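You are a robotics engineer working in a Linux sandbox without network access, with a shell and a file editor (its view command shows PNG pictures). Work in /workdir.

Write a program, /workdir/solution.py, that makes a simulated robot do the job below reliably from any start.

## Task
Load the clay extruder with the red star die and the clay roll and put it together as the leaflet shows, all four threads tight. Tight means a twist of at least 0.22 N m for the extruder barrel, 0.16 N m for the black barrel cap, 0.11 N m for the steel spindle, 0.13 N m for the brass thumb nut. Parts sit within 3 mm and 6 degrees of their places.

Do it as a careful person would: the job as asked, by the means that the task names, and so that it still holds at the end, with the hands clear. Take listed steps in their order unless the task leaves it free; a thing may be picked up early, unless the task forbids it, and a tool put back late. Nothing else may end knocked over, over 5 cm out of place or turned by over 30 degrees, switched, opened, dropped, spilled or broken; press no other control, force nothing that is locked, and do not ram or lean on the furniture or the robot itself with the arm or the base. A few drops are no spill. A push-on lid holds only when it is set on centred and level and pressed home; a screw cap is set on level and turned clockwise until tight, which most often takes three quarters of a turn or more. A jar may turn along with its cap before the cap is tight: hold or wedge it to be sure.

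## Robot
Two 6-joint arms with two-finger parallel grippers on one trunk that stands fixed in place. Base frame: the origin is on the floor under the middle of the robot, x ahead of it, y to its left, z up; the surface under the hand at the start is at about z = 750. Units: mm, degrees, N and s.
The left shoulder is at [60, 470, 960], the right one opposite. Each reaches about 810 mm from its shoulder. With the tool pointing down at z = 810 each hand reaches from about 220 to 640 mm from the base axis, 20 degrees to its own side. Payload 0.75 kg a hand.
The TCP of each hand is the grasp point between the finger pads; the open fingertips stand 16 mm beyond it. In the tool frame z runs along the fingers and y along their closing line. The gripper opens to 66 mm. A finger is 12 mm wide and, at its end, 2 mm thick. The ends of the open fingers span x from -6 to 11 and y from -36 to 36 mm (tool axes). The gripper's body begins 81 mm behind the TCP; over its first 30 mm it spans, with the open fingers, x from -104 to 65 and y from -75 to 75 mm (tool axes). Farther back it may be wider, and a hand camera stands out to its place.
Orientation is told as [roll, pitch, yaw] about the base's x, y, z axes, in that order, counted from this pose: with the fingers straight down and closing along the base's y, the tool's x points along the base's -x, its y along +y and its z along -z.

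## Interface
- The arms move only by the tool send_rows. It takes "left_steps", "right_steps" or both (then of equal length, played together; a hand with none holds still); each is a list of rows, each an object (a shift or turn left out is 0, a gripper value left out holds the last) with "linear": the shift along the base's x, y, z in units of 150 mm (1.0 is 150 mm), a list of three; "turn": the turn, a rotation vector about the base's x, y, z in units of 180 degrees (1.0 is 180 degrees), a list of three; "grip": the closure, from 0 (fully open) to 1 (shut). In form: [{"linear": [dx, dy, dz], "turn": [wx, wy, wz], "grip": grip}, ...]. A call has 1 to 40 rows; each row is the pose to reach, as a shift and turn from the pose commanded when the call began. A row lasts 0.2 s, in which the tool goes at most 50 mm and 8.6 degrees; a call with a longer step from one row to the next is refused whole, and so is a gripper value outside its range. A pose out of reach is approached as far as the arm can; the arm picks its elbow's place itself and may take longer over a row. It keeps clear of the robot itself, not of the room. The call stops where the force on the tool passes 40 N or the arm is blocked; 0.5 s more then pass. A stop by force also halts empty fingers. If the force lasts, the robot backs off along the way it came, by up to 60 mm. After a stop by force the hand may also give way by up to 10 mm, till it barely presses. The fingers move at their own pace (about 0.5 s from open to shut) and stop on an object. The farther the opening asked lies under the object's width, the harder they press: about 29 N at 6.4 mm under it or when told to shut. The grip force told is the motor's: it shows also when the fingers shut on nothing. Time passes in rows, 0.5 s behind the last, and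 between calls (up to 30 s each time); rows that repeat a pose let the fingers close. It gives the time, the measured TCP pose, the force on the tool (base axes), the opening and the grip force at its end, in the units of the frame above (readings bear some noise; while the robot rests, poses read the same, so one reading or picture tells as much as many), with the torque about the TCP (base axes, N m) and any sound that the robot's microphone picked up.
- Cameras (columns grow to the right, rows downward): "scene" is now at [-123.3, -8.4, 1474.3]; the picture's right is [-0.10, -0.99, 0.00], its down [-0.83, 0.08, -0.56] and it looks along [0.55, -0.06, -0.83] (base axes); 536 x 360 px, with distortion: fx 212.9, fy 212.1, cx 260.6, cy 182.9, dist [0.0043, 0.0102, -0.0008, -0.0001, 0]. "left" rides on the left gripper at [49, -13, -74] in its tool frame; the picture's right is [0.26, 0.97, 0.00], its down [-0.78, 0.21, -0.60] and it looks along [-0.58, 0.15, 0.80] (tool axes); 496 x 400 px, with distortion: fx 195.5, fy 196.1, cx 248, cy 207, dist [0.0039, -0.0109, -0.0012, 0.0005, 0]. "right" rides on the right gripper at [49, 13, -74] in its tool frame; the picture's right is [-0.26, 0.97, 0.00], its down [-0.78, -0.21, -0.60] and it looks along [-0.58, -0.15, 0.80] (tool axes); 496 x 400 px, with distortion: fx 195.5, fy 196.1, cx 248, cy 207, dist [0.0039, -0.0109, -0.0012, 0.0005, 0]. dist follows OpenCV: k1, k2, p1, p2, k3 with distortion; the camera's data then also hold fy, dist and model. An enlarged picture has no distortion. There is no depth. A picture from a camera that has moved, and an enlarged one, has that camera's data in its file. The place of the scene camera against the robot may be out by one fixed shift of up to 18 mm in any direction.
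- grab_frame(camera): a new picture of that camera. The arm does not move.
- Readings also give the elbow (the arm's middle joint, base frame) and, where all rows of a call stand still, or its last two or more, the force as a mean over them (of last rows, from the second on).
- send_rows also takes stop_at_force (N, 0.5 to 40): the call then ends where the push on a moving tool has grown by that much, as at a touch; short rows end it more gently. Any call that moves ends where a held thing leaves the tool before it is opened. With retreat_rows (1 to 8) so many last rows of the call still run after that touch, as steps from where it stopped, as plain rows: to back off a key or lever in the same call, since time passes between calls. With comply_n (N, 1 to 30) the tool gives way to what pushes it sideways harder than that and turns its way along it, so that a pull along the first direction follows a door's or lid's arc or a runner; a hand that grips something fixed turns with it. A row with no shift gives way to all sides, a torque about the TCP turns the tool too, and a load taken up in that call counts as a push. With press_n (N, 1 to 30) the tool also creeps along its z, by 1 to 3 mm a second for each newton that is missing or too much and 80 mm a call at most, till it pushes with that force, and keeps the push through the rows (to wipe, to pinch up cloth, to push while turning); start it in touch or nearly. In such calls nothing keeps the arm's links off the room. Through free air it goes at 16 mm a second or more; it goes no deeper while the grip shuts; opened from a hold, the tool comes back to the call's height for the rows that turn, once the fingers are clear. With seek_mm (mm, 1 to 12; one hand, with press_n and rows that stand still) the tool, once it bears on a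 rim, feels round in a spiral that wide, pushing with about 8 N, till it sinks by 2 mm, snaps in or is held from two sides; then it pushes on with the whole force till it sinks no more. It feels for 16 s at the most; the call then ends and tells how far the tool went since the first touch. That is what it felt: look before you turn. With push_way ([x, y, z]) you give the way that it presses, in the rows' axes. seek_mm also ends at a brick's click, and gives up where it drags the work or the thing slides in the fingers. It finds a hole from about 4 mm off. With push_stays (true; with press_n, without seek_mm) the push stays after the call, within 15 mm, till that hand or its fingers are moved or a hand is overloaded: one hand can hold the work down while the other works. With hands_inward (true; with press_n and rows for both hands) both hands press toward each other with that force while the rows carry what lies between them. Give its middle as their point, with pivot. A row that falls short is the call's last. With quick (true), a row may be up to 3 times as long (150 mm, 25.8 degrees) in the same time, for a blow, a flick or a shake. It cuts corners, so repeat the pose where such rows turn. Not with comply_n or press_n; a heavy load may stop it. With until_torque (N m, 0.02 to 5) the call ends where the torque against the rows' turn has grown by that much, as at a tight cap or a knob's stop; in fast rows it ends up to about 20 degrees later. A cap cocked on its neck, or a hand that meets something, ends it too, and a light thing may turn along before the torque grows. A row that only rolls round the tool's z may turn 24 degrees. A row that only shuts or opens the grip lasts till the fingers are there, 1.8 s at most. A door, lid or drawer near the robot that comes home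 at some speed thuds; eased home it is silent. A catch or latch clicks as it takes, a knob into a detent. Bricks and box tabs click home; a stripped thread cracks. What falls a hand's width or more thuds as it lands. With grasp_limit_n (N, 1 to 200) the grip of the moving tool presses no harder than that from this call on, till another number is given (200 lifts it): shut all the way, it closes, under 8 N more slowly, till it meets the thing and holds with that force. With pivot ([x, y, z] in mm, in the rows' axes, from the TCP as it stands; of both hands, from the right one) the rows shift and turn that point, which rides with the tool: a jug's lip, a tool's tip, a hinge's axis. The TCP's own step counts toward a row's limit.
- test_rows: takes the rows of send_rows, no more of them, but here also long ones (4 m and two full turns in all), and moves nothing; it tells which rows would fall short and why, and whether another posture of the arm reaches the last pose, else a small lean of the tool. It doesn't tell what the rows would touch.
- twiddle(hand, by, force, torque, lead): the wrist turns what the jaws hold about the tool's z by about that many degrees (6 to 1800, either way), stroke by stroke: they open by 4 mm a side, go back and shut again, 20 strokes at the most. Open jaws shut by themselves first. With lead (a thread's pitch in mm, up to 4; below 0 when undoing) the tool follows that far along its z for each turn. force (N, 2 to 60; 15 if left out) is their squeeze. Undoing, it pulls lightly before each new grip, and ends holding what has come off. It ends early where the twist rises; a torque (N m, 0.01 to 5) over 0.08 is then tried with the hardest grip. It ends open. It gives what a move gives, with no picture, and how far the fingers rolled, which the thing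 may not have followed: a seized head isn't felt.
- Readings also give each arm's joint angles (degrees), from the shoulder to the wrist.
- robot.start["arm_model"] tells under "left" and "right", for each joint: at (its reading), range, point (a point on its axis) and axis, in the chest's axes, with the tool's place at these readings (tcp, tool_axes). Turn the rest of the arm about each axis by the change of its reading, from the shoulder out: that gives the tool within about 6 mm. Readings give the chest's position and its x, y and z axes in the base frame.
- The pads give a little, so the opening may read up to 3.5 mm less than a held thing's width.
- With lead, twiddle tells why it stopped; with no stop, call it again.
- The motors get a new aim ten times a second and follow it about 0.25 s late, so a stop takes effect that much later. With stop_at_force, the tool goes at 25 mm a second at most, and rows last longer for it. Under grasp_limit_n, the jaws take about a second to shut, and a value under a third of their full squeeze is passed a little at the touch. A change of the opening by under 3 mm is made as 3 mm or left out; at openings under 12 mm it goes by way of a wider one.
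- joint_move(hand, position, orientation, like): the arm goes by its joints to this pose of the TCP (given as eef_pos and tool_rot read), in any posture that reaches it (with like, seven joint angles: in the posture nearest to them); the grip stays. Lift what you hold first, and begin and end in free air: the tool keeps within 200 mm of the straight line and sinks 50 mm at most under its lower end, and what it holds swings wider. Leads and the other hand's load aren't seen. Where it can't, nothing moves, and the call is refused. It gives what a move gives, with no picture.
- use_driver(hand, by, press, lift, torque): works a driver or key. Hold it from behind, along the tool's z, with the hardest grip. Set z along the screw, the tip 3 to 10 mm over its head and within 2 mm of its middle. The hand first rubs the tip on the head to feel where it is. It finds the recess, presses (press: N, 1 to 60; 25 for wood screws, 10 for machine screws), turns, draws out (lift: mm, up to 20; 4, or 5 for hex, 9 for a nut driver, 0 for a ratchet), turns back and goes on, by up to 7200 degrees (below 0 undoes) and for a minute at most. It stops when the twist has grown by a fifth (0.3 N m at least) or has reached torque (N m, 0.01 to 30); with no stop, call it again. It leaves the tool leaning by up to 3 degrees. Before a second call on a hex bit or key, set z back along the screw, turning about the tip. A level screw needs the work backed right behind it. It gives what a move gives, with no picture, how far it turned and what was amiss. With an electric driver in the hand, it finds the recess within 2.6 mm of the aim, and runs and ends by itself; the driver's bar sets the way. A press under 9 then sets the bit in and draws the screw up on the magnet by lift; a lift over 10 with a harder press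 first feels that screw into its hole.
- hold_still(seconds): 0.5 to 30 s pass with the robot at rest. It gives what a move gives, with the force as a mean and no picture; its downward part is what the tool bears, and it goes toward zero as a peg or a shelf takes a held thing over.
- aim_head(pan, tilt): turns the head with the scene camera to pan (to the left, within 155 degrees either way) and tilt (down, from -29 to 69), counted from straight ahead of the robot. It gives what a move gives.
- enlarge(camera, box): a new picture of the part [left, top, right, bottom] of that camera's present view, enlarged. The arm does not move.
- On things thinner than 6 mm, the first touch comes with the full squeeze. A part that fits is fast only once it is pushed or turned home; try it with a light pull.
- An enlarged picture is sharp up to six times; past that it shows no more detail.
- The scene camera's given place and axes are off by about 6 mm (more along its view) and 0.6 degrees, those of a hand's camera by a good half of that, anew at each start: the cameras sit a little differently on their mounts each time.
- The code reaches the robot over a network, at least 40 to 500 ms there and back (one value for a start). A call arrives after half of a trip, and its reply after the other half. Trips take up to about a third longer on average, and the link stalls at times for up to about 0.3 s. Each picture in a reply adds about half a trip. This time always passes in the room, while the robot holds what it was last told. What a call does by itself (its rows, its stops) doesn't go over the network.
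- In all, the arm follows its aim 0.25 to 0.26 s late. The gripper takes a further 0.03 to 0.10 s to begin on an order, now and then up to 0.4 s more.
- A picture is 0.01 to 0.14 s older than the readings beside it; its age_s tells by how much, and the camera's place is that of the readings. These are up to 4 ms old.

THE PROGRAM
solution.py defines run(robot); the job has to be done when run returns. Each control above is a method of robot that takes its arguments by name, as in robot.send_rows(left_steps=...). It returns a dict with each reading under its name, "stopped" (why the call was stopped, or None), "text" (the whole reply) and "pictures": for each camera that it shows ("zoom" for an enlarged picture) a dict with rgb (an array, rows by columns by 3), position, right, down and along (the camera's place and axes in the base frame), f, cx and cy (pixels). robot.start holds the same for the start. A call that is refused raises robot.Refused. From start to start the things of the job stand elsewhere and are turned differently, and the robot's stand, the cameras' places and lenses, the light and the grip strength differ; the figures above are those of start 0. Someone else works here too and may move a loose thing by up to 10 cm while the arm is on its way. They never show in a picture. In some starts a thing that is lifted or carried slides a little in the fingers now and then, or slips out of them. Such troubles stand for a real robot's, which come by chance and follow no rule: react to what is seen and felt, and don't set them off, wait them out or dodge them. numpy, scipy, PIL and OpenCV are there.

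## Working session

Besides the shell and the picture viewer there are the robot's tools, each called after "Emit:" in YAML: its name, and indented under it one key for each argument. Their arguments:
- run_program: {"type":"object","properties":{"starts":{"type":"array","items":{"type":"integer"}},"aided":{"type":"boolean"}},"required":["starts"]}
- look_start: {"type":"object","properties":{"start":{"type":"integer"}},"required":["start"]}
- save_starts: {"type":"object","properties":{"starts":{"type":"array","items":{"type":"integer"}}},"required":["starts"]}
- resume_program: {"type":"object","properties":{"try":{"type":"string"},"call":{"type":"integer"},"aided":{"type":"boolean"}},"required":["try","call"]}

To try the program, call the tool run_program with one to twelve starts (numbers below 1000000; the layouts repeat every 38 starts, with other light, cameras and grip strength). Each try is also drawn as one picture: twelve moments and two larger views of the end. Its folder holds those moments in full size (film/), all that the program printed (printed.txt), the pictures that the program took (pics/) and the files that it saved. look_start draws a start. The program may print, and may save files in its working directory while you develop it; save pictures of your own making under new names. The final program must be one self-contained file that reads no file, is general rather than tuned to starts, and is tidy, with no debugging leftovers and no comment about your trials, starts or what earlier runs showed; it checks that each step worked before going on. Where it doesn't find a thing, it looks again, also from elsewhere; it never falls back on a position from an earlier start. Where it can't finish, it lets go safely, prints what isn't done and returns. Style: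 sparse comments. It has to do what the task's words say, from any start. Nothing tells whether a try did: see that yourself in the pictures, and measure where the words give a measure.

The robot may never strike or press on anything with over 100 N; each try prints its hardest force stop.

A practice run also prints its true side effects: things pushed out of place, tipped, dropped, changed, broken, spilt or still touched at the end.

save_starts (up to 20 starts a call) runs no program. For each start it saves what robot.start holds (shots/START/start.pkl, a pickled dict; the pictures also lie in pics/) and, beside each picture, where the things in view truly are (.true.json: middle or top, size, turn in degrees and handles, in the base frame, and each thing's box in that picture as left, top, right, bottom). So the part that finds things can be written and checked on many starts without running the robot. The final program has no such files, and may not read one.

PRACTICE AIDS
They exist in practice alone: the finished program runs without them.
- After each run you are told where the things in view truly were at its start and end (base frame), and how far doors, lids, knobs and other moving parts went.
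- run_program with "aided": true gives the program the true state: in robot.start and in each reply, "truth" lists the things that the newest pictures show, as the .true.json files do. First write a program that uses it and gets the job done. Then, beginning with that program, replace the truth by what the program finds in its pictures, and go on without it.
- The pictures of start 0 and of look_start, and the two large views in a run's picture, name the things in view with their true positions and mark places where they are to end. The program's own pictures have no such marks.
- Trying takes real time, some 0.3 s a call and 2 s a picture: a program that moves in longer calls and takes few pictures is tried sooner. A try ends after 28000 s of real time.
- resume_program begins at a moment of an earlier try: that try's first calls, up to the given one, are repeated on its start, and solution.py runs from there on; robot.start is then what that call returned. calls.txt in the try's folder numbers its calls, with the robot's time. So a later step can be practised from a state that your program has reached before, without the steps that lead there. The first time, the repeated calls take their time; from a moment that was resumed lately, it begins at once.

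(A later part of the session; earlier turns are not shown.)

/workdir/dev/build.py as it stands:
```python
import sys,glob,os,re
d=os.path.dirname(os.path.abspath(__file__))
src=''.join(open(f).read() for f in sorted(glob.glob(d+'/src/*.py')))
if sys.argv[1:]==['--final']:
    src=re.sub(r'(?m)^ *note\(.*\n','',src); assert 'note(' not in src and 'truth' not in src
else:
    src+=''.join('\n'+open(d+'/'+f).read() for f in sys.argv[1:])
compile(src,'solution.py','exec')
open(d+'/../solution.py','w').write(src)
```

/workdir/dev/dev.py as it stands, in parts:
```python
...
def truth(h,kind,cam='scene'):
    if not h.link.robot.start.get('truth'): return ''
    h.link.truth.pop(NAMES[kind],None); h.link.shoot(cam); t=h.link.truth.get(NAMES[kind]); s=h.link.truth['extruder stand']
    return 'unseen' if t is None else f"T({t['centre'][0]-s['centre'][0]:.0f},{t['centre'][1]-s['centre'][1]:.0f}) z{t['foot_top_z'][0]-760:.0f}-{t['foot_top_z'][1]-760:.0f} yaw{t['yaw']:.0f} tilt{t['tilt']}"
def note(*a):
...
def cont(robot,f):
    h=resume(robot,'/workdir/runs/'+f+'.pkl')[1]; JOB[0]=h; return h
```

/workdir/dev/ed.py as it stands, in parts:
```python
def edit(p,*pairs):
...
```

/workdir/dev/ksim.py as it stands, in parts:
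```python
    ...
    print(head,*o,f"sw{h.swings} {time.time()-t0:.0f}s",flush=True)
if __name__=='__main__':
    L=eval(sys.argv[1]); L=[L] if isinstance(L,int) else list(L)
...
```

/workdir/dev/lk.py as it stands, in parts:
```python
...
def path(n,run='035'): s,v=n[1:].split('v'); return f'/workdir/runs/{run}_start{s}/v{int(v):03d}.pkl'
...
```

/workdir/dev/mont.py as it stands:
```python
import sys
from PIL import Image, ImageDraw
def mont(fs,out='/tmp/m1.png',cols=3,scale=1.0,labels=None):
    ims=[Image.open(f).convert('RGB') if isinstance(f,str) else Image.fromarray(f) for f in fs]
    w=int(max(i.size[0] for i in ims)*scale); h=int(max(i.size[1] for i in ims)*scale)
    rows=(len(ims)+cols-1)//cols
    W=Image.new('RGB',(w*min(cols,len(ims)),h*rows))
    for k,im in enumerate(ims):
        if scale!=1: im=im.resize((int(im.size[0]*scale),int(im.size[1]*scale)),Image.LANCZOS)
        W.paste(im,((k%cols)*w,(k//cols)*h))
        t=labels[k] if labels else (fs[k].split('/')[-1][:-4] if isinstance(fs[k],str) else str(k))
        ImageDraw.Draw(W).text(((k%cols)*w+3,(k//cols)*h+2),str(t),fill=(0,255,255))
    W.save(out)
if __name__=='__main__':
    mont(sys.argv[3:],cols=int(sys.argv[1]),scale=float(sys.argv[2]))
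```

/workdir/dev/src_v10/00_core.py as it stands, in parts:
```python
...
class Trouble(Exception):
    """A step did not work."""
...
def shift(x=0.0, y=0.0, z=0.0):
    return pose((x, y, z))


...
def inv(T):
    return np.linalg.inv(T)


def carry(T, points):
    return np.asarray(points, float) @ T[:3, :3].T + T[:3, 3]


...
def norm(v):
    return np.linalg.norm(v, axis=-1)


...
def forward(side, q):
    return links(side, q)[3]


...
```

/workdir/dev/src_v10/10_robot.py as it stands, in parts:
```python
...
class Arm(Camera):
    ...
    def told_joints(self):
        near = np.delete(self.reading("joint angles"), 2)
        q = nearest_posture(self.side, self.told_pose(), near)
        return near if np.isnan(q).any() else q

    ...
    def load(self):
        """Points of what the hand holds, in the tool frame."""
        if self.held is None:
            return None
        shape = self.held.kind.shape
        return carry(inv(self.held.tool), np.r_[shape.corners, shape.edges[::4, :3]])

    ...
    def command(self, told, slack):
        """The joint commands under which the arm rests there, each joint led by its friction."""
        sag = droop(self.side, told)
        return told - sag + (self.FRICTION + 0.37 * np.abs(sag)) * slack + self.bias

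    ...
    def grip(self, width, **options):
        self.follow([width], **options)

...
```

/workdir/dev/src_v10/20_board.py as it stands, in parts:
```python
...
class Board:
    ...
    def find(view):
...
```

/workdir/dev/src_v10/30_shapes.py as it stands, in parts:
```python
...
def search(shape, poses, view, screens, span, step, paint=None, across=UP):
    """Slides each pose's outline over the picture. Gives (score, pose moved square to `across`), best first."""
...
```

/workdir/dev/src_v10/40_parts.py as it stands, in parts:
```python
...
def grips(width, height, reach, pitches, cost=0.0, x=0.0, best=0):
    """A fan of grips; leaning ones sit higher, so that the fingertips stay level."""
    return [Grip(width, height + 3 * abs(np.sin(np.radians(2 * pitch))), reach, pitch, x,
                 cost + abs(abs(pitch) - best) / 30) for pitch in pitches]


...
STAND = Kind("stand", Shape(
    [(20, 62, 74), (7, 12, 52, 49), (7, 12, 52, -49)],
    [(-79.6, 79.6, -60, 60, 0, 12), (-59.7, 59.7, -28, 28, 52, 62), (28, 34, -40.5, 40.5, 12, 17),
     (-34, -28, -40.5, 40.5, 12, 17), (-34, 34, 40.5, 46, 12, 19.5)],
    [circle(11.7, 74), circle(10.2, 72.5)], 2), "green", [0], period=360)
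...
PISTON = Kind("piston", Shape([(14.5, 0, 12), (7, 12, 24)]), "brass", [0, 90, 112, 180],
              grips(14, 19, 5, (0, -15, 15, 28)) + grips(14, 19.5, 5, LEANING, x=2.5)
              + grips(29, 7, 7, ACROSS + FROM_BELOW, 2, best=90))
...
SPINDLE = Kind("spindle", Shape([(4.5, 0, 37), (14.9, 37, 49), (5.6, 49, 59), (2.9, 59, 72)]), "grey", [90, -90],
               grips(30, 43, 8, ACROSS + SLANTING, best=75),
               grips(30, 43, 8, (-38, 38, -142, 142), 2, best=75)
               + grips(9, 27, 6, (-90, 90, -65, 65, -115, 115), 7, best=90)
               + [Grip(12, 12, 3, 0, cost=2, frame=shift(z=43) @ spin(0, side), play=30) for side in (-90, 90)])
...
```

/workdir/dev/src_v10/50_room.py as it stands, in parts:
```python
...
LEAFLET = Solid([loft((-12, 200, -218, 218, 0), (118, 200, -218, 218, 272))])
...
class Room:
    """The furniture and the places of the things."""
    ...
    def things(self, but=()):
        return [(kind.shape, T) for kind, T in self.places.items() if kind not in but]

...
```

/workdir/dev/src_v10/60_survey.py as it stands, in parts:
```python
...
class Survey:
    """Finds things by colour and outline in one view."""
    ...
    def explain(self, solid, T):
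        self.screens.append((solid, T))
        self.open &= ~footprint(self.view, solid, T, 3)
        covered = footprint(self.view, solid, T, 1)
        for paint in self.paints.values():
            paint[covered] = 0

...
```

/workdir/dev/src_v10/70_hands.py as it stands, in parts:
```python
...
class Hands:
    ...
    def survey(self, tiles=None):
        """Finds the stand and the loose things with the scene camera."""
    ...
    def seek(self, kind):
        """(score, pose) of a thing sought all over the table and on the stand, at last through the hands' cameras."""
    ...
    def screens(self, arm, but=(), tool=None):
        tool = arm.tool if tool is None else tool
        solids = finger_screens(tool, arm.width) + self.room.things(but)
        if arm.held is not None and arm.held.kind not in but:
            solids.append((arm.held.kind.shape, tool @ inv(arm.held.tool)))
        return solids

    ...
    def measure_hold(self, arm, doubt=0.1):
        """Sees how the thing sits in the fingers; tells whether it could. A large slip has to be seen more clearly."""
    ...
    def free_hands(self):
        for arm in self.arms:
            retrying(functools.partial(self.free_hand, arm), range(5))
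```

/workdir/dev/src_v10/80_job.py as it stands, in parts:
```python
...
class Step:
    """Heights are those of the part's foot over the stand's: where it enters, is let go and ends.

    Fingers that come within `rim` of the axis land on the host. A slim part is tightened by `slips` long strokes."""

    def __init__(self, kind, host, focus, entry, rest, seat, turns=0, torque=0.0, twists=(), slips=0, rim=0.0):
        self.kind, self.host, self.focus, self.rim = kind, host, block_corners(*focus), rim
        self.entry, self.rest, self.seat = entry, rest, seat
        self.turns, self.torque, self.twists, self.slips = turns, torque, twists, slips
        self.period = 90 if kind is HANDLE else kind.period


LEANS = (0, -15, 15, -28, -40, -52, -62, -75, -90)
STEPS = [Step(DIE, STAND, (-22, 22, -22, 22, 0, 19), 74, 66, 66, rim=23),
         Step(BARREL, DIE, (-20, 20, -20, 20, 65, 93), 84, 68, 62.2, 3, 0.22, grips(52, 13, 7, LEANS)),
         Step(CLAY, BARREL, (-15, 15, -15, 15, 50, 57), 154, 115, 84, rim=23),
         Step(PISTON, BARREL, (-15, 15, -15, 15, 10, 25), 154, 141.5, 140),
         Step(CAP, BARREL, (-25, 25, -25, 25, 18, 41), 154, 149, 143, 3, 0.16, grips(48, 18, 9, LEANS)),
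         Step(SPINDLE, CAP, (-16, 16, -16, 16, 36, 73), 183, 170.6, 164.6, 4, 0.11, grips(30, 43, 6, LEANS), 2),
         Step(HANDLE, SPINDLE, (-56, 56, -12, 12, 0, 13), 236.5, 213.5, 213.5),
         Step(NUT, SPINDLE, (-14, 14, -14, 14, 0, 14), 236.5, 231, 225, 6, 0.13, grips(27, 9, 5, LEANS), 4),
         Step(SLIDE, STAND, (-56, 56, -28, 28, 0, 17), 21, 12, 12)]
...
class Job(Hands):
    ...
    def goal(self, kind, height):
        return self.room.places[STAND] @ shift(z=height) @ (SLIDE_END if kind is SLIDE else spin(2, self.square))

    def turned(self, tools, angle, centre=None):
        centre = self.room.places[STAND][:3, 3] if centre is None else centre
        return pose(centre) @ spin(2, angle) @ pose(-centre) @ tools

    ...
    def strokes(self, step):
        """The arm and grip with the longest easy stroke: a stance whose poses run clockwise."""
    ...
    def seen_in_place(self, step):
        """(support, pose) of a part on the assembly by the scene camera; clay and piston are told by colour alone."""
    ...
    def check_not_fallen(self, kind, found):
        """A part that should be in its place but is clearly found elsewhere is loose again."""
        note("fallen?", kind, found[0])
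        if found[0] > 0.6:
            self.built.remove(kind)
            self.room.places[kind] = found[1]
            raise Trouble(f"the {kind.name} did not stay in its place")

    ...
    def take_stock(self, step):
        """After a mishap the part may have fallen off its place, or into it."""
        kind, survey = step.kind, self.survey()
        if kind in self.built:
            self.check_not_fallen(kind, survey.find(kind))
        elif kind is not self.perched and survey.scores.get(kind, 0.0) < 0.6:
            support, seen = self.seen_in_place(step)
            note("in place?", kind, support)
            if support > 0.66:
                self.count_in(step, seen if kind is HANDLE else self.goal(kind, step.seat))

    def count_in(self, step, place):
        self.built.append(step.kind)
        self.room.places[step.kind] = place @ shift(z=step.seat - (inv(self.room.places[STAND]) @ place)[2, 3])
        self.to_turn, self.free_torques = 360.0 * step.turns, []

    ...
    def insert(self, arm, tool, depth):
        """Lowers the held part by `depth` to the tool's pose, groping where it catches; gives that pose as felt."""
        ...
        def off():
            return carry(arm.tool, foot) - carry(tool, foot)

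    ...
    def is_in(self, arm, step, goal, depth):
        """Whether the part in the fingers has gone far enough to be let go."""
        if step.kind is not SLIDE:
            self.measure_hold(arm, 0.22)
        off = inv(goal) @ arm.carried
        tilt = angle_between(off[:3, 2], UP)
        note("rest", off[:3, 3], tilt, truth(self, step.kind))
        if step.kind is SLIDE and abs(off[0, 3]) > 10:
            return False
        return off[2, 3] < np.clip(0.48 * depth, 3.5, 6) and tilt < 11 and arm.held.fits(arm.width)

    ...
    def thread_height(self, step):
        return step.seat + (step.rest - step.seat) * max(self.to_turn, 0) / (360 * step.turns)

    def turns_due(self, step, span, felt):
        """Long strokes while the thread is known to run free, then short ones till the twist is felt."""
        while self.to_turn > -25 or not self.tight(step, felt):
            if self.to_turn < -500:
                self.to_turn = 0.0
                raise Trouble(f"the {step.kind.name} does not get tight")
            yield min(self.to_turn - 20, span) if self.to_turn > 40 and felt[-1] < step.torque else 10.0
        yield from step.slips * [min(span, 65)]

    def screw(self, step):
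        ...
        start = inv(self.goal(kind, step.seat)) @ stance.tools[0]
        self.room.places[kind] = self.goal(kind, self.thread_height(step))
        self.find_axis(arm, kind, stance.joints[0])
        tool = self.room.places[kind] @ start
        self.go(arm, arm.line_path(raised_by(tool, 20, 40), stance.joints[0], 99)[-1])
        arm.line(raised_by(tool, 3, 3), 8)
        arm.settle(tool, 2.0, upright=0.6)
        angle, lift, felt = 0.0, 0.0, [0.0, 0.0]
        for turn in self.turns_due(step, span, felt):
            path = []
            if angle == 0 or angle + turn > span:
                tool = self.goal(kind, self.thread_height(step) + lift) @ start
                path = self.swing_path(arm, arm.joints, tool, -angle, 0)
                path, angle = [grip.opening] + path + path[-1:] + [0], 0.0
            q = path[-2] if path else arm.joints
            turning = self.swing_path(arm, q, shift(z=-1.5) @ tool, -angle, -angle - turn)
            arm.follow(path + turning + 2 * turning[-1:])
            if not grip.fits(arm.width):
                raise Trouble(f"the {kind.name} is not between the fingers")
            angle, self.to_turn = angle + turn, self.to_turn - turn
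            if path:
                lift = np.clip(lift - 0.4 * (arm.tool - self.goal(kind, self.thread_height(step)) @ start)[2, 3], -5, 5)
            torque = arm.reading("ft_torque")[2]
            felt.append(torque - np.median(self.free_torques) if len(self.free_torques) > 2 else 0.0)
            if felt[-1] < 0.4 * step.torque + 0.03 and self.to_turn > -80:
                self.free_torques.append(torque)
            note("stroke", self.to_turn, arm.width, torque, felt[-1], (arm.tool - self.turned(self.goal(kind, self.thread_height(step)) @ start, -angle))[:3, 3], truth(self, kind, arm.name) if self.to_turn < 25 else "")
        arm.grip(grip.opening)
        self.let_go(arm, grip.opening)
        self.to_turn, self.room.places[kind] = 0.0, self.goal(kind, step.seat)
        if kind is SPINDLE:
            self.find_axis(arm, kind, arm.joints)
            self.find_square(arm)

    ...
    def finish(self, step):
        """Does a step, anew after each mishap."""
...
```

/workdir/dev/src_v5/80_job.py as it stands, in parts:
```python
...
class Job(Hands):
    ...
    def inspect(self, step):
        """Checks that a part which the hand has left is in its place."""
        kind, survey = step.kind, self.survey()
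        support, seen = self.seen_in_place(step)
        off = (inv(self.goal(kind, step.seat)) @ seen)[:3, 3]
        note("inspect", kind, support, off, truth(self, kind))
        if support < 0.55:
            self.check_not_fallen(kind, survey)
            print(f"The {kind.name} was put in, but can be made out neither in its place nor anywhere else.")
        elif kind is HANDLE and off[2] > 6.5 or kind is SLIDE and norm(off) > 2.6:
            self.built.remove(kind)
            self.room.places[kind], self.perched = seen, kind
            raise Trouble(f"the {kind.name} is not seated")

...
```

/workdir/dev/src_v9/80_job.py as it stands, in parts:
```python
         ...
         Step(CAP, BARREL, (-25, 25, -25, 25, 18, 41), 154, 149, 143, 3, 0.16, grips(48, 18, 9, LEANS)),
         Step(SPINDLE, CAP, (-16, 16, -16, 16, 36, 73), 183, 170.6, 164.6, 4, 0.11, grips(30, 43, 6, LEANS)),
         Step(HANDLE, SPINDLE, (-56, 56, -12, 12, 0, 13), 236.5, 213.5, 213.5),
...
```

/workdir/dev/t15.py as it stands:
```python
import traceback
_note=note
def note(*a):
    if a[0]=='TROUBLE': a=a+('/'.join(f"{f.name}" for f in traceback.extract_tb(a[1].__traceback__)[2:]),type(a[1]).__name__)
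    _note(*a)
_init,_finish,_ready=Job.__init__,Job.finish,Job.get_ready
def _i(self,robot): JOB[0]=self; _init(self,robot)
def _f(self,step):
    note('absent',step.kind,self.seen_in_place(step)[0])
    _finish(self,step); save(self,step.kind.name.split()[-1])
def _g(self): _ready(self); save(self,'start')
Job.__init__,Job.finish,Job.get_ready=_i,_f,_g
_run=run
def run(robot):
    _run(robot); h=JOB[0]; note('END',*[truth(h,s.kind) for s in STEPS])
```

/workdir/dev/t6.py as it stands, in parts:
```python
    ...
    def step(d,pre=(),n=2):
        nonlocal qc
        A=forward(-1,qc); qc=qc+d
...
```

```bash
cd /workdir/dev; python3 - <<'E'
from ed import edit
edit('80_job.py',
('''    Fingers that come within `rim` of the axis land on the host. A slim part is tightened by `slips` long strokes."""''',
 '''    Fingers that come within `rim` of the axis land on the host. `slips` long strokes finish a slow-rising thread."""'''),
("grips(30, 43, 6, LEANS), 2),","grips(30, 43, 6, LEANS)),"),
("grips(27, 9, 5, LEANS), 4),","grips(27, 9, 5, LEANS), 3),"),
('''            self.check_not_fallen(kind, survey.find(kind))
''','''            self.check_not_fallen(kind, self.seek(kind) if self.seen_in_place(step)[0] < 0.6 else survey.find(kind))
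'''),
("            self.measure_hold(arm, 0.22)\n","            self.measure_hold(arm, 0.22 if step.kind is PISTON else 0.1)\n"),
('''    def turns_due(self, step, span, felt):''','''    def turns_due(self, step, span, slip, felt):'''),
("        yield from step.slips * [min(span, 65)]\n","        yield from step.slips * [min(span, slip)]\n"),
("        for turn in self.turns_due(step, span, felt):\n","        for turn in self.turns_due(step, span, min(25 + 0.6 * abs(grip.pitch), 50), felt):\n"),
('''            if path:
                lift = np.clip(lift - 0.4 * (arm.tool - self.goal(kind, self.thread_height(step)) @ start)[2, 3], -5, 5)
''','''            off = (arm.tool - self.turned(self.goal(kind, self.thread_height(step)) @ start, -angle))[:3, 3]
            if path:
                lift = np.clip(lift - 0.4 * off[2], -5, 5)
            if norm(off[:2]) > 7:
                raise Trouble(f"the {kind.name} has gone aside under the fingers")
            if norm(off[:2]) > 2.8:
                angle = span
'''),
("(arm.tool - self.turned(self.goal(kind, self.thread_height(step)) @ start, -angle))[:3, 3], truth","off, truth"),
)
E
grep -h " stroke " ../runs/04[0-6]_*/log.txt ../runs/039_*/log.txt | python3 -c "
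import sys,re,numpy as np
v=[]
for l in sys.stdin:
    m=re.search(r'\[(.*?)\]',l); a=np.array(m[1].split(),float); v.append((np.hypot(*a[:2]),float(l.split()[2]),float(l.split()[3])))
v=np.array(v); print(len(v)); 
for t in (2,2.5,2.8,3.5,5,7): print(t,(v[:,0]>t).sum(), ((v[:,0]>t)&(v[:,1]>20)).sum())
print(v[v[:,0]>3.5])"
```

```text
3101
2 657 513
2.5 429 354
2.8 340 295
3.5 163 142
5 25 15
7 5 2
[[   4.71841075  958.01         50.9       ]
 [   3.79225527  888.01         50.9       ]
 [   3.98898483  818.01         50.9       ]
 [   3.94930374  748.01         51.        ]
 [   3.89371288  678.01         51.2       ]
 [   3.65308089  608.01         51.2       ]
 [   3.6952943   538.01         51.4       ]
 [   3.7986445   398.01         51.2       ]
 [   3.58022346  328.01         51.        ]
 [   3.62608604  258.01         50.9       ]
 [   3.64012362  118.01         50.9       ]
 [   3.86819079   48.01         50.9       ]
 [   3.89873056  922.85         46.6       ]
 [   3.61348862  562.85         46.6       ]
 [   3.5197301   787.86         50.8       ]
 [   3.50332699  427.86         50.8       ]
 [   3.55012676 1725.23         25.8       ]
 [   4.07225981 1605.23         25.5       ]
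 [   3.57617114 1245.23         25.5       ]
 [   3.6415656  1125.23         25.8       ]
 [   3.70742498 1005.23         25.5       ]
 [   3.50794812  765.23         25.8       ]
 [   3.71247896  645.23         25.5       ]
 [   3.88020618  525.23         25.5       ]
 [   3.86121742  405.23         25.8       ]
 [   3.79305945  285.23         25.5       ]
 [   4.52039821  165.23         25.5       ]
 [   4.64414685 1987.48         25.7       ]
 [   3.79794681 1867.48         25.8       ]
 [   3.62200221 1747.48         25.5       ]
 [   3.80615291 1627.48         25.7       ]
 [   3.91461365 1507.48         25.8       ]
 [   3.54673089 1387.48         25.7       ]
 [   4.22018957  667.48         25.7       ]
 [   3.54857718  547.48         25.7       ]
 [   4.49200401  427.48         25.8       ]
 [   3.91904325  307.48         25.5       ]
 [   3.7825917   187.48         25.7       ]
 [   3.79036938   67.48         25.8       ]
 [   3.61809342  788.06         50.8       ]
 [   4.27120592  892.79         46.8       ]
 [   3.57370956  772.79         46.8       ]
 [   3.75373148  652.79         46.4       ]
 [   3.72586903  532.79         46.4       ]
 [   3.55613554  412.79         47.2       ]
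 [   3.7545306   292.79         46.4       ]
 [   3.97200201   52.79         47.2       ]
 [   5.2707969   -40.           50.8       ]
 [   3.86828127  957.73         50.8       ]
 [   3.5101282   -20.           50.9       ]
 [   3.67828765  -31.83         46.2       ]
 [   4.3394124  2037.53         25.4       ]
 [   3.72200215 1967.53         25.9       ]
 [   3.99504693 1897.53         25.4       ]
 [   3.90800461 1827.53         25.8       ]
 [   4.33970045 1757.53         25.6       ]
 [   4.5479336  1687.53         25.4       ]
 [   4.19869027 1617.53         25.8       ]
 [   4.33876711 1547.53         25.4       ]
 [   4.04042077 1477.53         25.9       ]
 [   3.99055134 1407.53         25.4       ]
 [   4.05886684 1337.53         25.9       ]
 [   3.85216822 1267.53         25.4       ]
 [   3.95941915 1197.53         25.7       ]
 [   3.99111513 1127.53         25.6       ]
 [   3.86601862 1057.53         25.6       ]
 [   4.13164616  987.53         25.7       ]
 [   3.76364185  917.53         25.6       ]
 [   4.4146121   847.53         25.9       ]
 [   3.56207805  777.53         25.4       ]
 [   3.50714984  707.53         25.9       ]
 [   3.81764325  637.53         25.4       ]
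 [   3.57113427  567.53         25.8       ]
 [   3.91812455  497.53         25.6       ]
 [   3.67021798  427.53         25.6       ]
 [   3.56207805  357.53         25.7       ]
 [   3.53050988  287.53         25.4       ]
 [   3.50600913  217.53         25.9       ]
 [   3.63929938   77.53         25.9       ]
 [   3.93878154  -20.           50.9       ]
 [   3.65427147  -50.           25.6       ]
 [   4.8774276  2060.41         25.6       ]
 [   3.57240815 1990.41         25.6       ]
 [   3.67821968 1850.41         25.4       ]
 [   3.82545422 1430.41         25.4       ]
 [   3.56876729  870.41         25.9       ]
 [   3.92979643  -20.           50.8       ]
 [   5.18746566  -30.           50.8       ]
 [   3.54818263  957.61         50.9       ]
 [   3.50633712  887.61         50.8       ]
 [   3.56432322  747.61         50.8       ]
 [   3.60173569  677.61         50.9       ]
 [   3.51146693  607.61         51.        ]
 [   3.50321281  537.61         51.        ]
 [   3.89873056  467.61         50.8       ]
 [   3.52369125  117.61         51.2       ]
 [  11.07062781 -106.99         28.8       ]
 [  28.01023384 -171.99         26.2       ]
 [   3.5730799   765.66         50.9       ]
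 [   5.07138048  -30.           46.4       ]
 [   4.39004556  780.53         51.3       ]
 [   4.03208383  660.53         51.3       ]
 [   3.91679716  540.53         51.        ]
 [   3.93913696  420.53         51.        ]
 [   4.13827259  300.53         51.3       ]
 [   4.1603846   180.53         51.        ]
 [   4.30750508   60.53         51.        ]
 [   4.20475921  -30.           25.        ]
 [   5.14933976  -40.           23.7       ]
 [   3.84629692  765.52         51.1       ]
 [   3.60013889  285.52         51.        ]
 [   3.60627231  900.79         51.1       ]
 [   3.96708961  780.79         51.1       ]
 [   4.11491191  660.79         51.1       ]
 [   3.83817665  540.79         51.1       ]
 [   4.3823852   420.79         51.1       ]
 [   4.58851828  300.79         50.7       ]
 [   4.32140024  180.79         51.5       ]
 [   3.96093423   60.79         51.1       ]
 [   3.60901649  -30.           50.7       ]
 [   5.43606475 1297.4          28.9       ]
 [   6.24853583 1207.4          28.9       ]
 [   6.24865586 1117.4          28.5       ]
 [   6.09249538 1027.4          28.5       ]
 [   6.43272881  937.4          28.5       ]
 [   7.10295713  847.4          28.5       ]
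 [   6.37967084  757.4          28.5       ]
 [   6.7422919   667.4          28.5       ]
 [   6.57605505  577.4          28.5       ]
 [   6.53303146  487.4          28.5       ]
 [   6.31418245  397.4          28.5       ]
 [   6.01349316  307.4          28.5       ]
 [   6.46578688  217.4          28.5       ]
 [   6.1458604   127.4          28.5       ]
 [   7.40665242   37.4          28.5       ]
 [   3.8122172    -2.6          28.5       ]
 [   4.43373432  -12.6          28.5       ]
 [   4.26432879  -22.6          28.9       ]
 [   5.01399043  -32.6          28.9       ]
 [   4.31082359 1650.29         25.4       ]
 [   3.64906837 1560.29         25.4       ]
 [   3.911841   1470.29         25.4       ]
 [   3.68050268 1290.29         25.7       ]
 [   4.50422024 1020.29         25.4       ]
 [   3.96708961  840.29         25.7       ]
 [   3.80426077  660.29         25.4       ]
 [   3.75479693  570.29         25.7       ]
 [   4.40147702  390.29         25.4       ]
 [   3.65591302  210.29         25.4       ]
 [   4.18034688  120.29         25.7       ]
 [   3.94818946   30.29         25.4       ]
 [   7.53387019  -42.48         29.        ]
 [   5.19024084  -30.           46.3       ]
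 [   3.57274404  958.13         50.9       ]
 [   3.59790217  818.13         50.9       ]
 [   3.58921997  748.13         50.9       ]
 [   3.52817233  678.13         51.        ]
 [   3.5862097    48.13         51.1       ]
 [   3.77201538  937.97         46.5       ]
 [   4.15906239  757.97         46.5       ]
 [   3.53389304  577.97         46.5       ]
 [   4.01048625  -22.03         46.4       ]
 [   5.79683534  -32.03         45.8       ]]
```

```bash
cd /workdir/dev; python3 - <<'E'
from ed import edit
edit('80_job.py',
('''            if norm(off[:2]) > 7:
                raise Trouble(f"the {kind.name} has gone aside under the fingers")
            if norm(off[:2]) > 2.8:
                angle = span
''','''            if self.to_turn < -25 and norm(off[:2]) > 10:
                break  # so tight that the stand goes along
'''))
E
sed -n '/def turns_due/,/def finish/p' src/80_job.py; sed -n 606,616p ../runs/046_start48/calls.txt; head -12 ../runs/046_start48/calls.txt; grep -n "SAVED" ../runs/046_start48/log.txt
```

```text
    def turns_due(self, step, span, slip, felt):
        """Long strokes while the thread is known to run free, then short ones till the twist is felt."""
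        while self.to_turn > -25 or not self.tight(step, felt):
            if self.to_turn < -500:
                self.to_turn = 0.0
                raise Trouble(f"the {step.kind.name} does not get tight")
            yield min(self.to_turn - 20, span) if self.to_turn > 40 and felt[-1] < step.torque else 10.0
        yield from step.slips * [min(span, slip)]

    def screw(self, step):
        kind, stance = step.kind, self.strokes(step)
        arm, grip, span = stance.arm, stance.grip, 5.0 * (len(stance.tools) - 1)
        self.tried.append((arm, grip))
        self.make_way(arm)
        arm.grip(grip.opening)
        start = inv(self.goal(kind, step.seat)) @ stance.tools[0]
        self.room.places[kind] = self.goal(kind, self.thread_height(step))
        self.find_axis(arm, kind, stance.joints[0])
        tool = self.room.places[kind] @ start
        self.go(arm, arm.line_path(raised_by(tool, 20, 40), stance.joints[0], 99)[-1])
        arm.line(raised_by(tool, 3, 3), 8)
        arm.settle(tool, 2.0, upright=0.6)
        angle, lift, felt = 0.0, 0.0, [0.0, 0.0]
        for turn in self.turns_due(step, span, min(25 + 0.6 * abs(grip.pitch), 50), felt):
            path = []
            if angle == 0 or angle + turn > span:
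                tool = self.goal(kind, self.thread_height(step) + lift) @ start
                path = self.swing_path(arm, arm.joints, tool, -angle, 0)
                path, angle = [grip.opening] + path + path[-1:] + [0], 0.0
            q = path[-2] if path else arm.joints
            turning = self.swing_path(arm, q, shift(z=-1.5) @ tool, -angle, -angle - turn)
            arm.follow(path + turning + 2 * turning[-1:])
            if not grip.fits(arm.width):
                raise Trouble(f"the {kind.name} is not between the fingers")
            angle, self.to_turn = angle + turn, self.to_turn - turn
            off = (arm.tool - self.turned(self.goal(kind, self.thread_height(step)) @ start, -angle))[:3, 3]
            if path:
                lift = np.clip(lift - 0.4 * off[2], -5, 5)
            if self.to_turn < -25 and norm(off[:2]) > 10:
                break  # so tight that the stand goes along
            torque = arm.reading("ft_torque")[2]
            felt.append(torque - np.median(self.free_torques) if len(self.free_torques) > 2 else 0.0)
            if felt[-1] < 0.4 * step.torque + 0.03 and self.to_turn > -80:
                self.free_torques.append(torque)
            note("stroke", self.to_turn, arm.width, torque, felt[-1], off, truth(self, kind, arm.name) if self.to_turn < 25 else "")
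        arm.grip(grip.opening)
        self.let_go(arm, grip.opening)
        self.to_turn, self.room.places[kind] = 0.0, self.goal(kind, step.seat)
        if kind is SPINDLE:
            self.find_axis(arm, kind, arm.joints)
            self.find_square(arm)

    def tight(self, step, felt):
        """Whether the last torques, less the arm's own friction, show a tight thread. They ebb before they are read."""
        needed = step.torque
        return (felt[-1] > 2 * needed + 0.15 or (len(felt) > 5 and np.mean(felt[-4:]) > needed + 0.04)
                or (len(felt) > 12 and np.mean(felt[-10:]) > 0.6 * needed and max(felt[-10:]) > needed + 0.03)
                or (self.to_turn < -300 and np.mean(felt[-25:]) > 0.35 * needed))

    def finish(self, step):
606 903.2 s hold_still
607 903.5 s enlarge
608 904.1 s grab_frame
609 907.0 s send_rows
610 908.4 s send_rows
611 909.7 s send_rows
612 911.7 s send_rows
613 913.2 s send_rows
614 915.1 s joint_move
615 917.8 s joint_move
616 920.7 s joint_move
1 1.9 s joint_move
2 3.9 s joint_move
3 5.4 s aim_head
4 5.7 s grab_frame
5 6.4 s enlarge
6 6.8 s enlarge
7 7.2 s enlarge
8 7.6 s enlarge
9 8.0 s enlarge
10 8.4 s enlarge
11 8.8 s enlarge
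12 9.2 s enlarge
28:86|140 SAVED start
55:142|194 SAVED die
102:240|376 SAVED barrel
143:340|494 SAVED roll
183:428|591 SAVED piston
226:516|757 SAVED cap
```

```bash
cd /workdir/dev; cat > t16.py <<'E'
def run(robot):
    h=cont(robot,'046_start48/cap')
    for arm in h.arms:
        arm.aim,arm.slack=forward(arm.side,arm.command(arm.told_joints(),0)),np.zeros(6)
        arm.trail=[arm.home]
    step=STEPS[5]
    h.room.places.pop(SPINDLE,None); h.count_in(step,h.goal(SPINDLE,step.rest))
    try:
        for s in STEPS[5:]: h.finish(s)
    except Trouble as t: print('stopped',t)
    h.free_hands(); note('END',*[truth(h,s.kind) for s in STEPS])
E
python3 build.py hooks.py dev.py t15.py t16.py
```

```text
(no output)
```

Emit:
resume_program:
  try: "046_start48"
  call: 613
  aided: true

```text
start 48: the program ran to its end; ended at 1729 s after 929 calls; force stops 0; side effects: none; picture: runs/047_start48/film.png
truly, at the start (base frame, mm): extruder stand middle [500.0, -70.0, 797.0], turned -90.0 degrees; red star die middle [379.0, 36.0, 769.0], turned 168.0 degrees; red clay roll middle [428.0, 249.0, 788.0], turned -68.0 degrees; brass piston middle [267.0, 82.0, 767.0], turned -166.0 degrees; orange handle bar middle [302.0, -341.0, 766.0], turned 43.0 degrees; white catch slide middle [367.0, -60.0, 768.0], turned 160.0 degrees; extruder barrel middle [534.0, 201.0, 783.0], turned 169.0 degrees; black barrel cap middle [447.0, -388.0, 780.0], turned 62.0 degrees; steel spindle middle [497.0, -199.0, 775.0], turned -101.0 degrees; brass thumb nut middle [369.0, -171.0, 766.0], turned -88.0 degrees; blue round die middle [345.0, 90.0, 769.0], turned -90.0 degrees; yellow square die middle [345.0, 240.0, 769.0], turned -90.0 degrees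; extruder ware board middle [440.0, -70.0, 763.0], turned -90.0 degrees
truly, at the end (base frame, mm): extruder stand middle [499.0, -70.0, 797.0], turned -90.0 degrees; red star die middle [498.0, -70.0, 835.0], turned 150.0 degrees; red clay roll middle [487.0, 244.0, 774.0], turned -4.0 degrees; brass piston middle [265.0, 79.0, 766.0], turned -168.0 degrees; orange handle bar middle [302.0, -341.0, 766.0], turned 43.0 degrees; white catch slide middle [367.0, -60.0, 768.0], turned 160.0 degrees; extruder barrel middle [499.0, -70.0, 868.0], turned 167.0 degrees; black barrel cap middle [499.0, -70.0, 923.0], turned 54.0 degrees; steel spindle middle [603.0, -114.0, 770.0], turned -159.0 degrees; brass thumb nut middle [369.0, -171.0, 766.0], turned -88.0 degrees; yellow square die middle [345.0, 240.0, 769.0], turned -90.0 degrees
Setback: the spindle is not where it should be.
Setback: the spindle is not where it should be.
Setback: the spindle is not where it should be.
Setback: the spindle is not where it should be.
Setback: the spindle is not where it should be.
Setback: the spindle is not between the fingers.
Setback: the spindle is not where it should be.
Setback: the spindle is not where it should be.
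Setback: the spindle is not where it should be.
stopped the spindle is not where it should be
```

```bash
cd /workdir/runs/047_start48; grep -v settle log.txt | head -40 | cut -c1-200; ls *.jpg | head -30; cd ../../dev; python3 mont.py 2 0.5 $(ls ../runs/047_start48/v*survey.jpg | head -6)
```

```text
517|911 look v0 spindle 0.42 [-0.  0.  0.] [-0.   0.1 -0.1]
517|911 absent spindle 0.42
517|911 strokes right -28 4.28 90 [ 35.96  38.56  51.99  22.2   71.85 -53.49] [ 50.68  40.41  48.67 -23.38  75.19  57.82]
523|922 look v1 spindle 0.19 [ 0.  0. -0.] [-0.  -1.1 -0. ]
523|922 TROUBLE the spindle is not where it should be screw/find_axis Trouble
survey sta0.88 nut1.25 die1.23 die1.21 bar1.07 sli0.92
536|929 look v3 spindle 0.42 [0. 0. 0.] [-0.9 -0.3  0.2]
554|929 seek spindle 0.42
573|951 seek spindle 0.46
593|966 seek spindle 0.46
611|984 seek spindle 0.46
631|999 seek spindle 0.46
631|999 fallen? spindle 0.46
631|999 strokes right -40 4.42 90 [ 32.85  33.34  65.66  36.43  59.85 -65.75] [ 53.93  35.35  62.15 -37.32  64.11  69.35]
635|1017 look v9 spindle 0.19 [0. 0. 0.] [ 0.  -0.7  0. ]
635|1017 TROUBLE the spindle is not where it should be screw/find_axis Trouble
survey sta0.88 nut1.25 die1.23 die1.21 bar1.07 sli0.92
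648|1024 look v11 spindle 0.46 [ 0.1  0.  -0. ] [-1.8 -1.3  3.4]
666|1024 seek spindle 0.41
685|1046 seek spindle 0.55
705|1060 seek spindle 0.55
723|1079 seek spindle 0.55
743|1094 seek spindle 0.55
743|1094 fallen? spindle 0.55
743|1094 strokes right -90 4.96 120 [ 23.16  47.28  72.91 -83.69 -79.35  59.24] [ 63.29  50.42  66.56  86.6  -83.3  -62.81]
748|1117 look v17 spindle 0.16 [ 0.  0. -0.] [ 0.7 -0.2  0. ]
748|1117 TROUBLE the spindle is not where it should be screw/find_axis Trouble
survey sta0.89 nut1.25 die1.23 die1.21 bar1.07 sli0.91
762|1128 look v19 spindle 0.47 [ 0. -0. -0.] [-1.9 -1.8 -0.5]
780|1128 seek spindle 0.44
799|1150 seek spindle 0.48
819|1166 seek spindle 0.52
837|1184 seek spindle 0.52
857|1199 seek spindle 0.52
857|1199 fallen? spindle 0.52
857|1199 strokes right -28 5.28 90 [ 35.94  38.55  52.01  22.23  71.88 -53.58] [ 50.66  40.33  48.81 -23.37  75.1   57.77]
861|1218 look v25 spindle 0.29 [ 0. -0. -0.] [-1.4 -8.6 -0. ]
861|1218 TROUBLE the spindle is not where it should be screw/find_axis Trouble
survey sta0.88 nut1.25 die1.23 die1.21 bar1.04 sli0.93
874|1225 look v27 spindle 0.44 [ 0. -0. -0.] [-1.8 -1.8 -0.3]
v000_spindle.jpg
v001_spindle.jpg
v002_survey.jpg
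v003_spindle.jpg
v004_survey.jpg
v005_survey.jpg
v006_survey.jpg
v007_survey.jpg
v008_survey.jpg
v009_spindle.jpg
v010_survey.jpg
v011_spindle.jpg
v012_survey.jpg
v013_survey.jpg
v014_survey.jpg
v015_survey.jpg
v016_survey.jpg
v017_spindle.jpg
v018_survey.jpg
v019_spindle.jpg
v020_survey.jpg
v021_survey.jpg
v022_survey.jpg
v023_survey.jpg
v024_survey.jpg
v025_spindle.jpg
v026_survey.jpg
v027_spindle.jpg
v028_survey.jpg
v029_survey.jpg
```

View /tmp/m1.png

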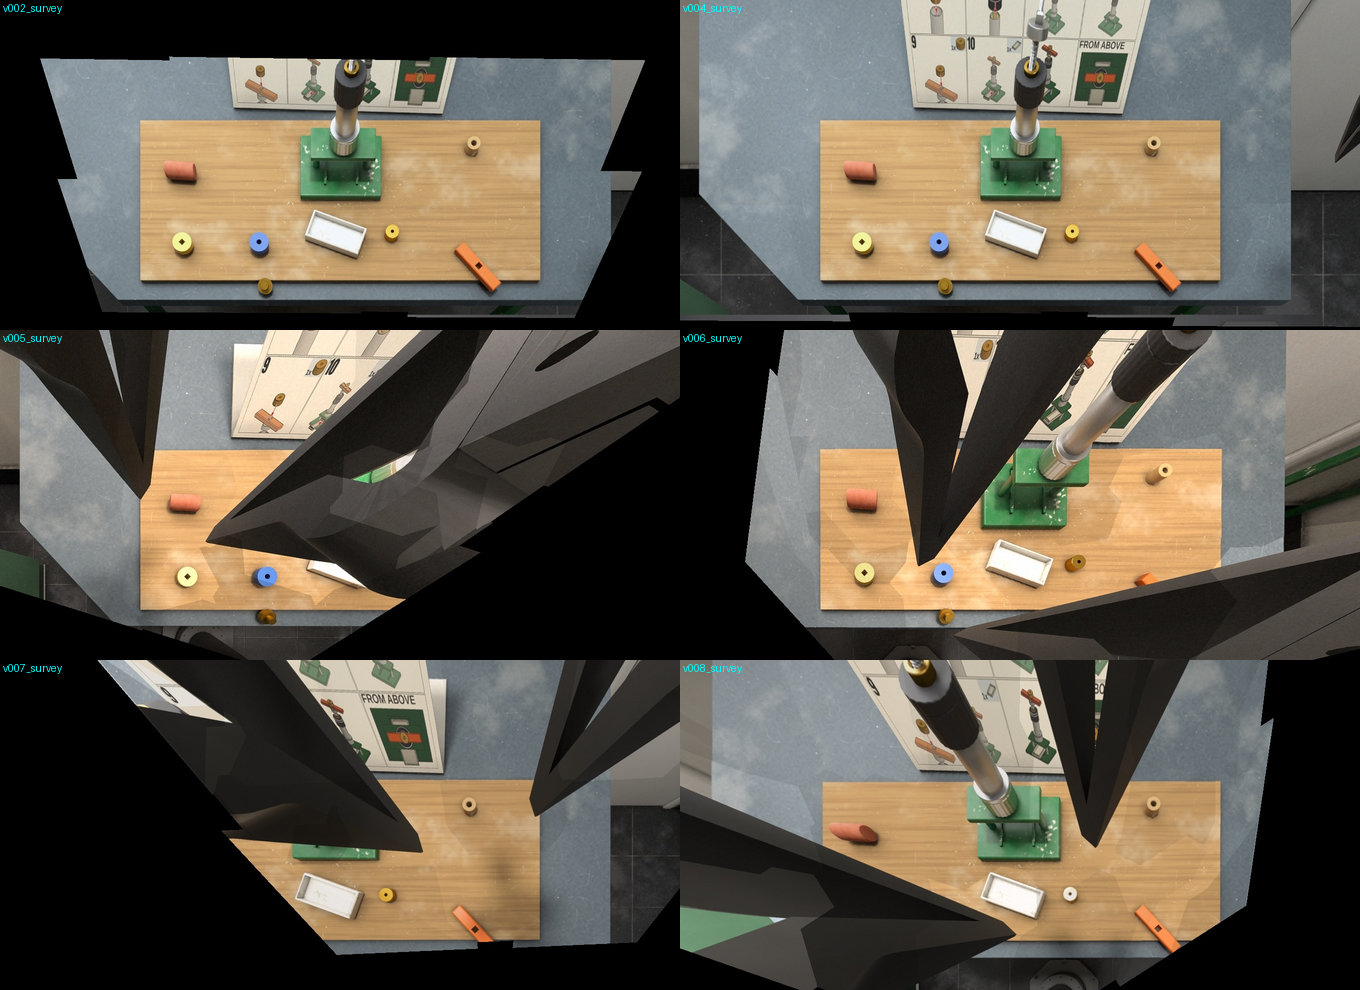

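```bash
cd /workdir/runs/047_start48; grep -v settle log.txt | tail -42 | cut -c1-160; cd ../../dev; python3 mont.py 2 0.5 $(ls ../runs/047_start48/v*survey.jpg | tail -6); sed -n '/def tiles_of/,/^$/p' src/20_board.py
```

```text
1043|1357 seek spindle 0.53
1061|1375 seek spindle 0.53
1081|1389 seek spindle 0.53
1081|1389 fallen? spindle 0.53
1081|1389 strokes left -90 5.73 90 [ 65.36  57.89  51.35  79.77 -62.96 -68.32] [ 35.02  56.38  54.38 -78.05 -61.3   66.2 ]
1087|1410 look v41 spindle 0.54 [ 0. -0. -0.] [-1.5  1.8  0. ]
   # 1092 send_rows ['heard: thud']
1092|1423 TROUBLE the spindle is not between the fingers screw Trouble
survey sta0.71 nut1.25 die1.23 die1.21 bar1.06 sli0.92
1106|1433 look v43 spindle 0.23 [-0. -0. -0.] [-2.8  0.7 -0.9]
1124|1433 seek spindle 0.47
1143|1454 seek spindle 0.55
1163|1469 seek spindle 0.55
1181|1486 seek spindle 0.55
1201|1501 seek spindle 0.55
1201|1501 fallen? spindle 0.55
1201|1501 strokes left -52 5.64 70 [ 59.86  50.37  40.45 -42.83  56.    59.62] [ 40.78  48.98  43.08  42.3   53.56 -58.61]
1206|1521 look v49 spindle 0.3 [ 0.  0. -0.] [-7.8  3.7  0. ]
1206|1521 TROUBLE the spindle is not where it should be screw/find_axis Trouble
survey sta0.76 nut1.25 die1.23 die1.21 bar1.07 sli0.92
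1219|1529 look v51 spindle 0.32 [-0. -0.  0.] [-2.8  0.8 -2.4]
1237|1529 seek spindle 0.48
1256|1550 seek spindle 0.48
1276|1566 seek spindle 0.48
1294|1584 seek spindle 0.48
1314|1598 seek spindle 0.48
1314|1598 fallen? spindle 0.48
1314|1598 strokes right -90 5.95 120 [ 23.27  46.84  73.78 -83.54 -79.29  58.78] [ 63.53  50.2   67.    86.7  -83.54 -62.6 ]
1319|1620 look v57 spindle 0.16 [-0. -0.  0.] [ 0.  -0.7 -0. ]
1319|1620 TROUBLE the spindle is not where it should be screw/find_axis Trouble
survey sta0.75 nut1.25 die1.23 die1.21 bar1.04 sli0.94
1333|1631 look v59 spindle 0.21 [-0.1  0.   0. ] [-0.   0.4 -0.5]
1351|1631 seek spindle 0.51
1370|1652 seek spindle 0.51
1390|1668 seek spindle 0.51
1408|1686 seek spindle 0.51
1428|1700 seek spindle 0.51
1428|1700 fallen? spindle 0.51
1428|1700 strokes right -28 6.26 90 [ 36.12  37.92  53.13  22.22  71.33 -53.54] [ 50.89  39.85  49.68 -23.49  74.86  58.2 ]
1432|1717 look v65 spindle 0.11 [0. 0. 0.] [ 0.1  0.  -0. ]
1432|1717 TROUBLE the spindle is not where it should be screw/find_axis Trouble
1445|1725 END T(-1,0) z66-84 yaw150 tilt0 T(0,0) z62-155 yaw167 tilt0 T(-12,314) z-5-33 yaw-4 tilt90 T(-234,149) z-12-24 yaw-168 tilt25 T(0,0) z143-183 yaw54 ti
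    def tiles_of(self, camera, wide=False):
        """Enlarged pictures of the board, or of the table round it too."""
        corners = block_corners(-130, 130, -143, 143, 0, 0)
        spots = itertools.product((-95, 95, 285)[:2 + wide], (-330, -110, 110, 330, -550, 550)[:4 + 2 * wide])
        tiles = [camera.close_up(carry(self.frame, corners + [x, y, 0])) for x, y in spots]
        return [tile for tile in tiles if tile is not None]
```

View /tmp/m1.png

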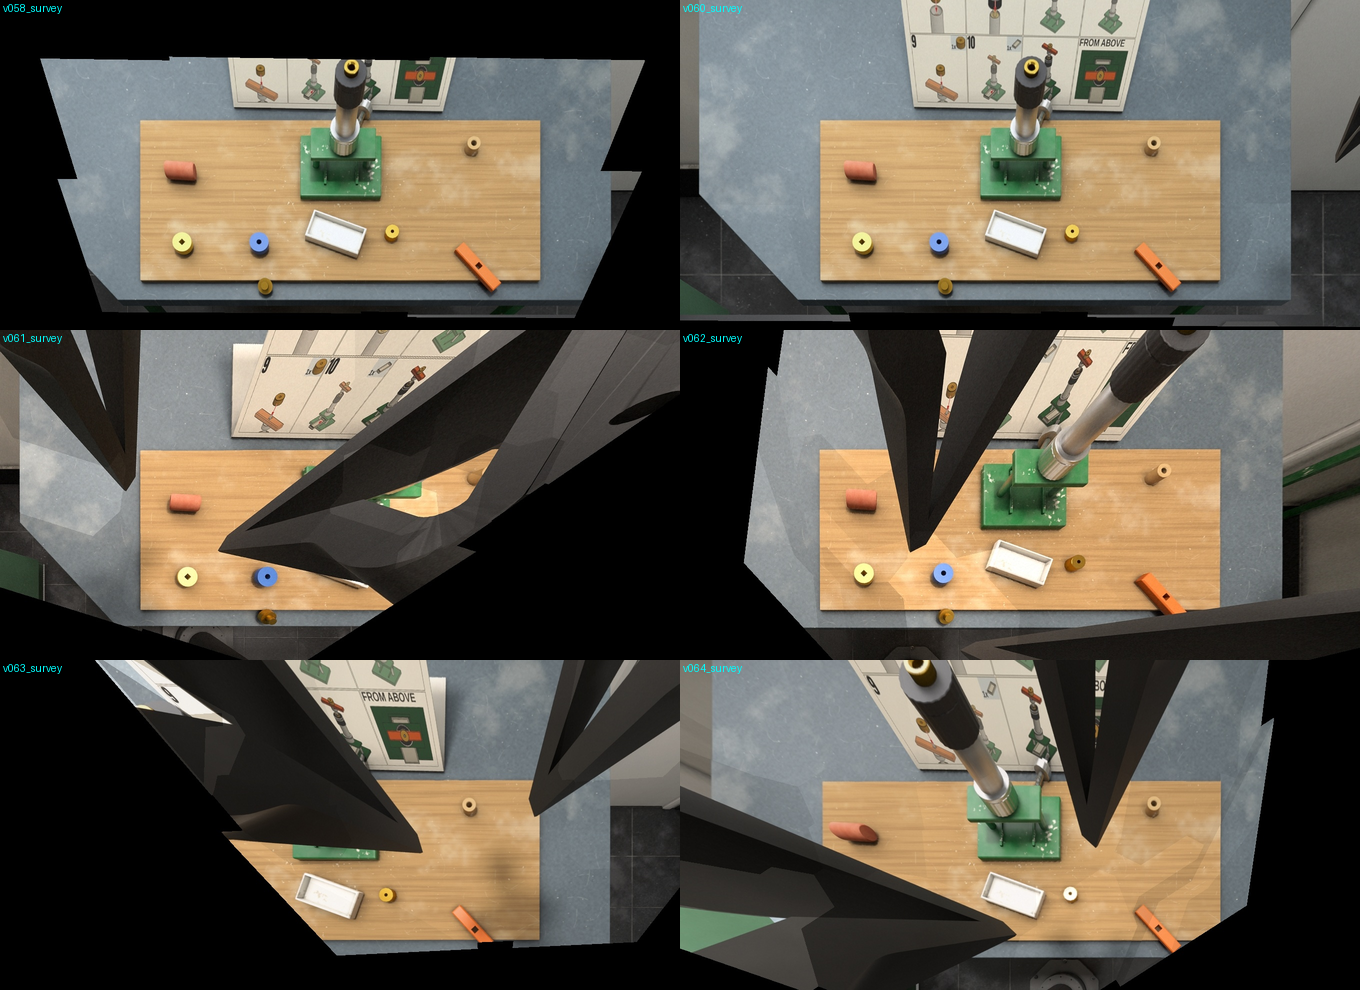

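```bash
cd /workdir/dev; cat dv.py; cat > /tmp/sk.py <<'E'
import sys; sys.path.insert(0,'/workdir/dev')
from lk import *
Survey.__init__=_Sinit
def mk(f,back):
    vd,wood,frame,fixed,places,built,truth=load(f)
    v=object.__new__(View); v.__dict__.update(vd)
    room=Room(frame,[]); room.fixed=[(s,T@shift(back*(s is LEAFLET))) for s,T in fixed]; room.places=places
    return room,Survey(room,v,wood),built
def seek(f,kind,back):
    room,s,built=mk(f,back)
    s.screens.append((STAND.shape,room.places[STAND]))
    for shape,T in room.things([kind,STAND]): s.explain(shape,T)
    sc,T=s.find(kind)
    return sc,(None if T is None else carry(inv(room.frame),carry(T,kind.shape.middle)).round()),s,T
if __name__=='__main__':
  for n in (44,48,52,56,60,62,64):
    for back in (0,35):
        print(n,back,seek(f'/workdir/runs/047_start48/s{n:03d}.pkl',SPINDLE,back)[:2])
E
python3 /tmp/sk.py
```

```text
import os
os.makedirs('/tmp/dv',exist_ok=True); _cwd=os.getcwd(); os.chdir('/tmp/dv')
exec(''.join(open(f).read() for f in sorted(__import__('glob').glob('/workdir/dev/src/*.py')))); exec(open('/workdir/dev/hooks.py').read()); os.chdir(_cwd)
import sys; sys.path.insert(0,"/workdir/dev")
from mont import montTraceback (most recent call last):
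  File "/tmp/sk.py", line 3, in <module>
    Survey.__init__=_Sinit
                    ^^^^^^
NameError: name '_Sinit' is not defined
```

```bash
cd /workdir/dev; sed -i "s/^from lk import \*/exec(open('\/workdir\/dev\/lk.py').read())/" /tmp/sk.py; time python3 /tmp/sk.py
```

```text
44 0 (np.float64(0.4738787937621561), array([151., -44.,  15.]))
44 35 (np.float64(0.46138969253522766), array([ 189., -195.,    5.]))
48 0 (np.float64(0.5115526300770608), array([137., -28.,  15.]))
48 35 (np.float64(0.28911021406097237), array([185., 153.,   5.]))
52 0 (np.float64(0.47803232094713544), array([144., -45.,  15.]))
52 35 (np.float64(0.4039964973589512), array([ -67., -562.,    5.]))
56 0 (np.float64(0.38654323522276185), array([154., -48.,  15.]))
56 35 (np.float64(0.34549556693587796), array([-45., 254.,  15.]))
60 0 (np.float64(0.5129246229584463), array([ -60., -554.,    5.]))
60 35 (np.float64(0.5671030090779694), array([178., -49.,   6.]))
62 0 (np.float64(0.4476829835243819), array([313., 285.,   5.]))
62 35 (np.float64(0.5099167506243277), array([ 193., -196.,    5.]))
64 0 (np.float64(0.48359151111189647), array([138., -28.,  15.]))
64 35 (np.float64(0.32820691777766975), array([-52., 227.,  15.]))
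real	0m59.218s
user	0m58.473s
sys	0m0.567s
```

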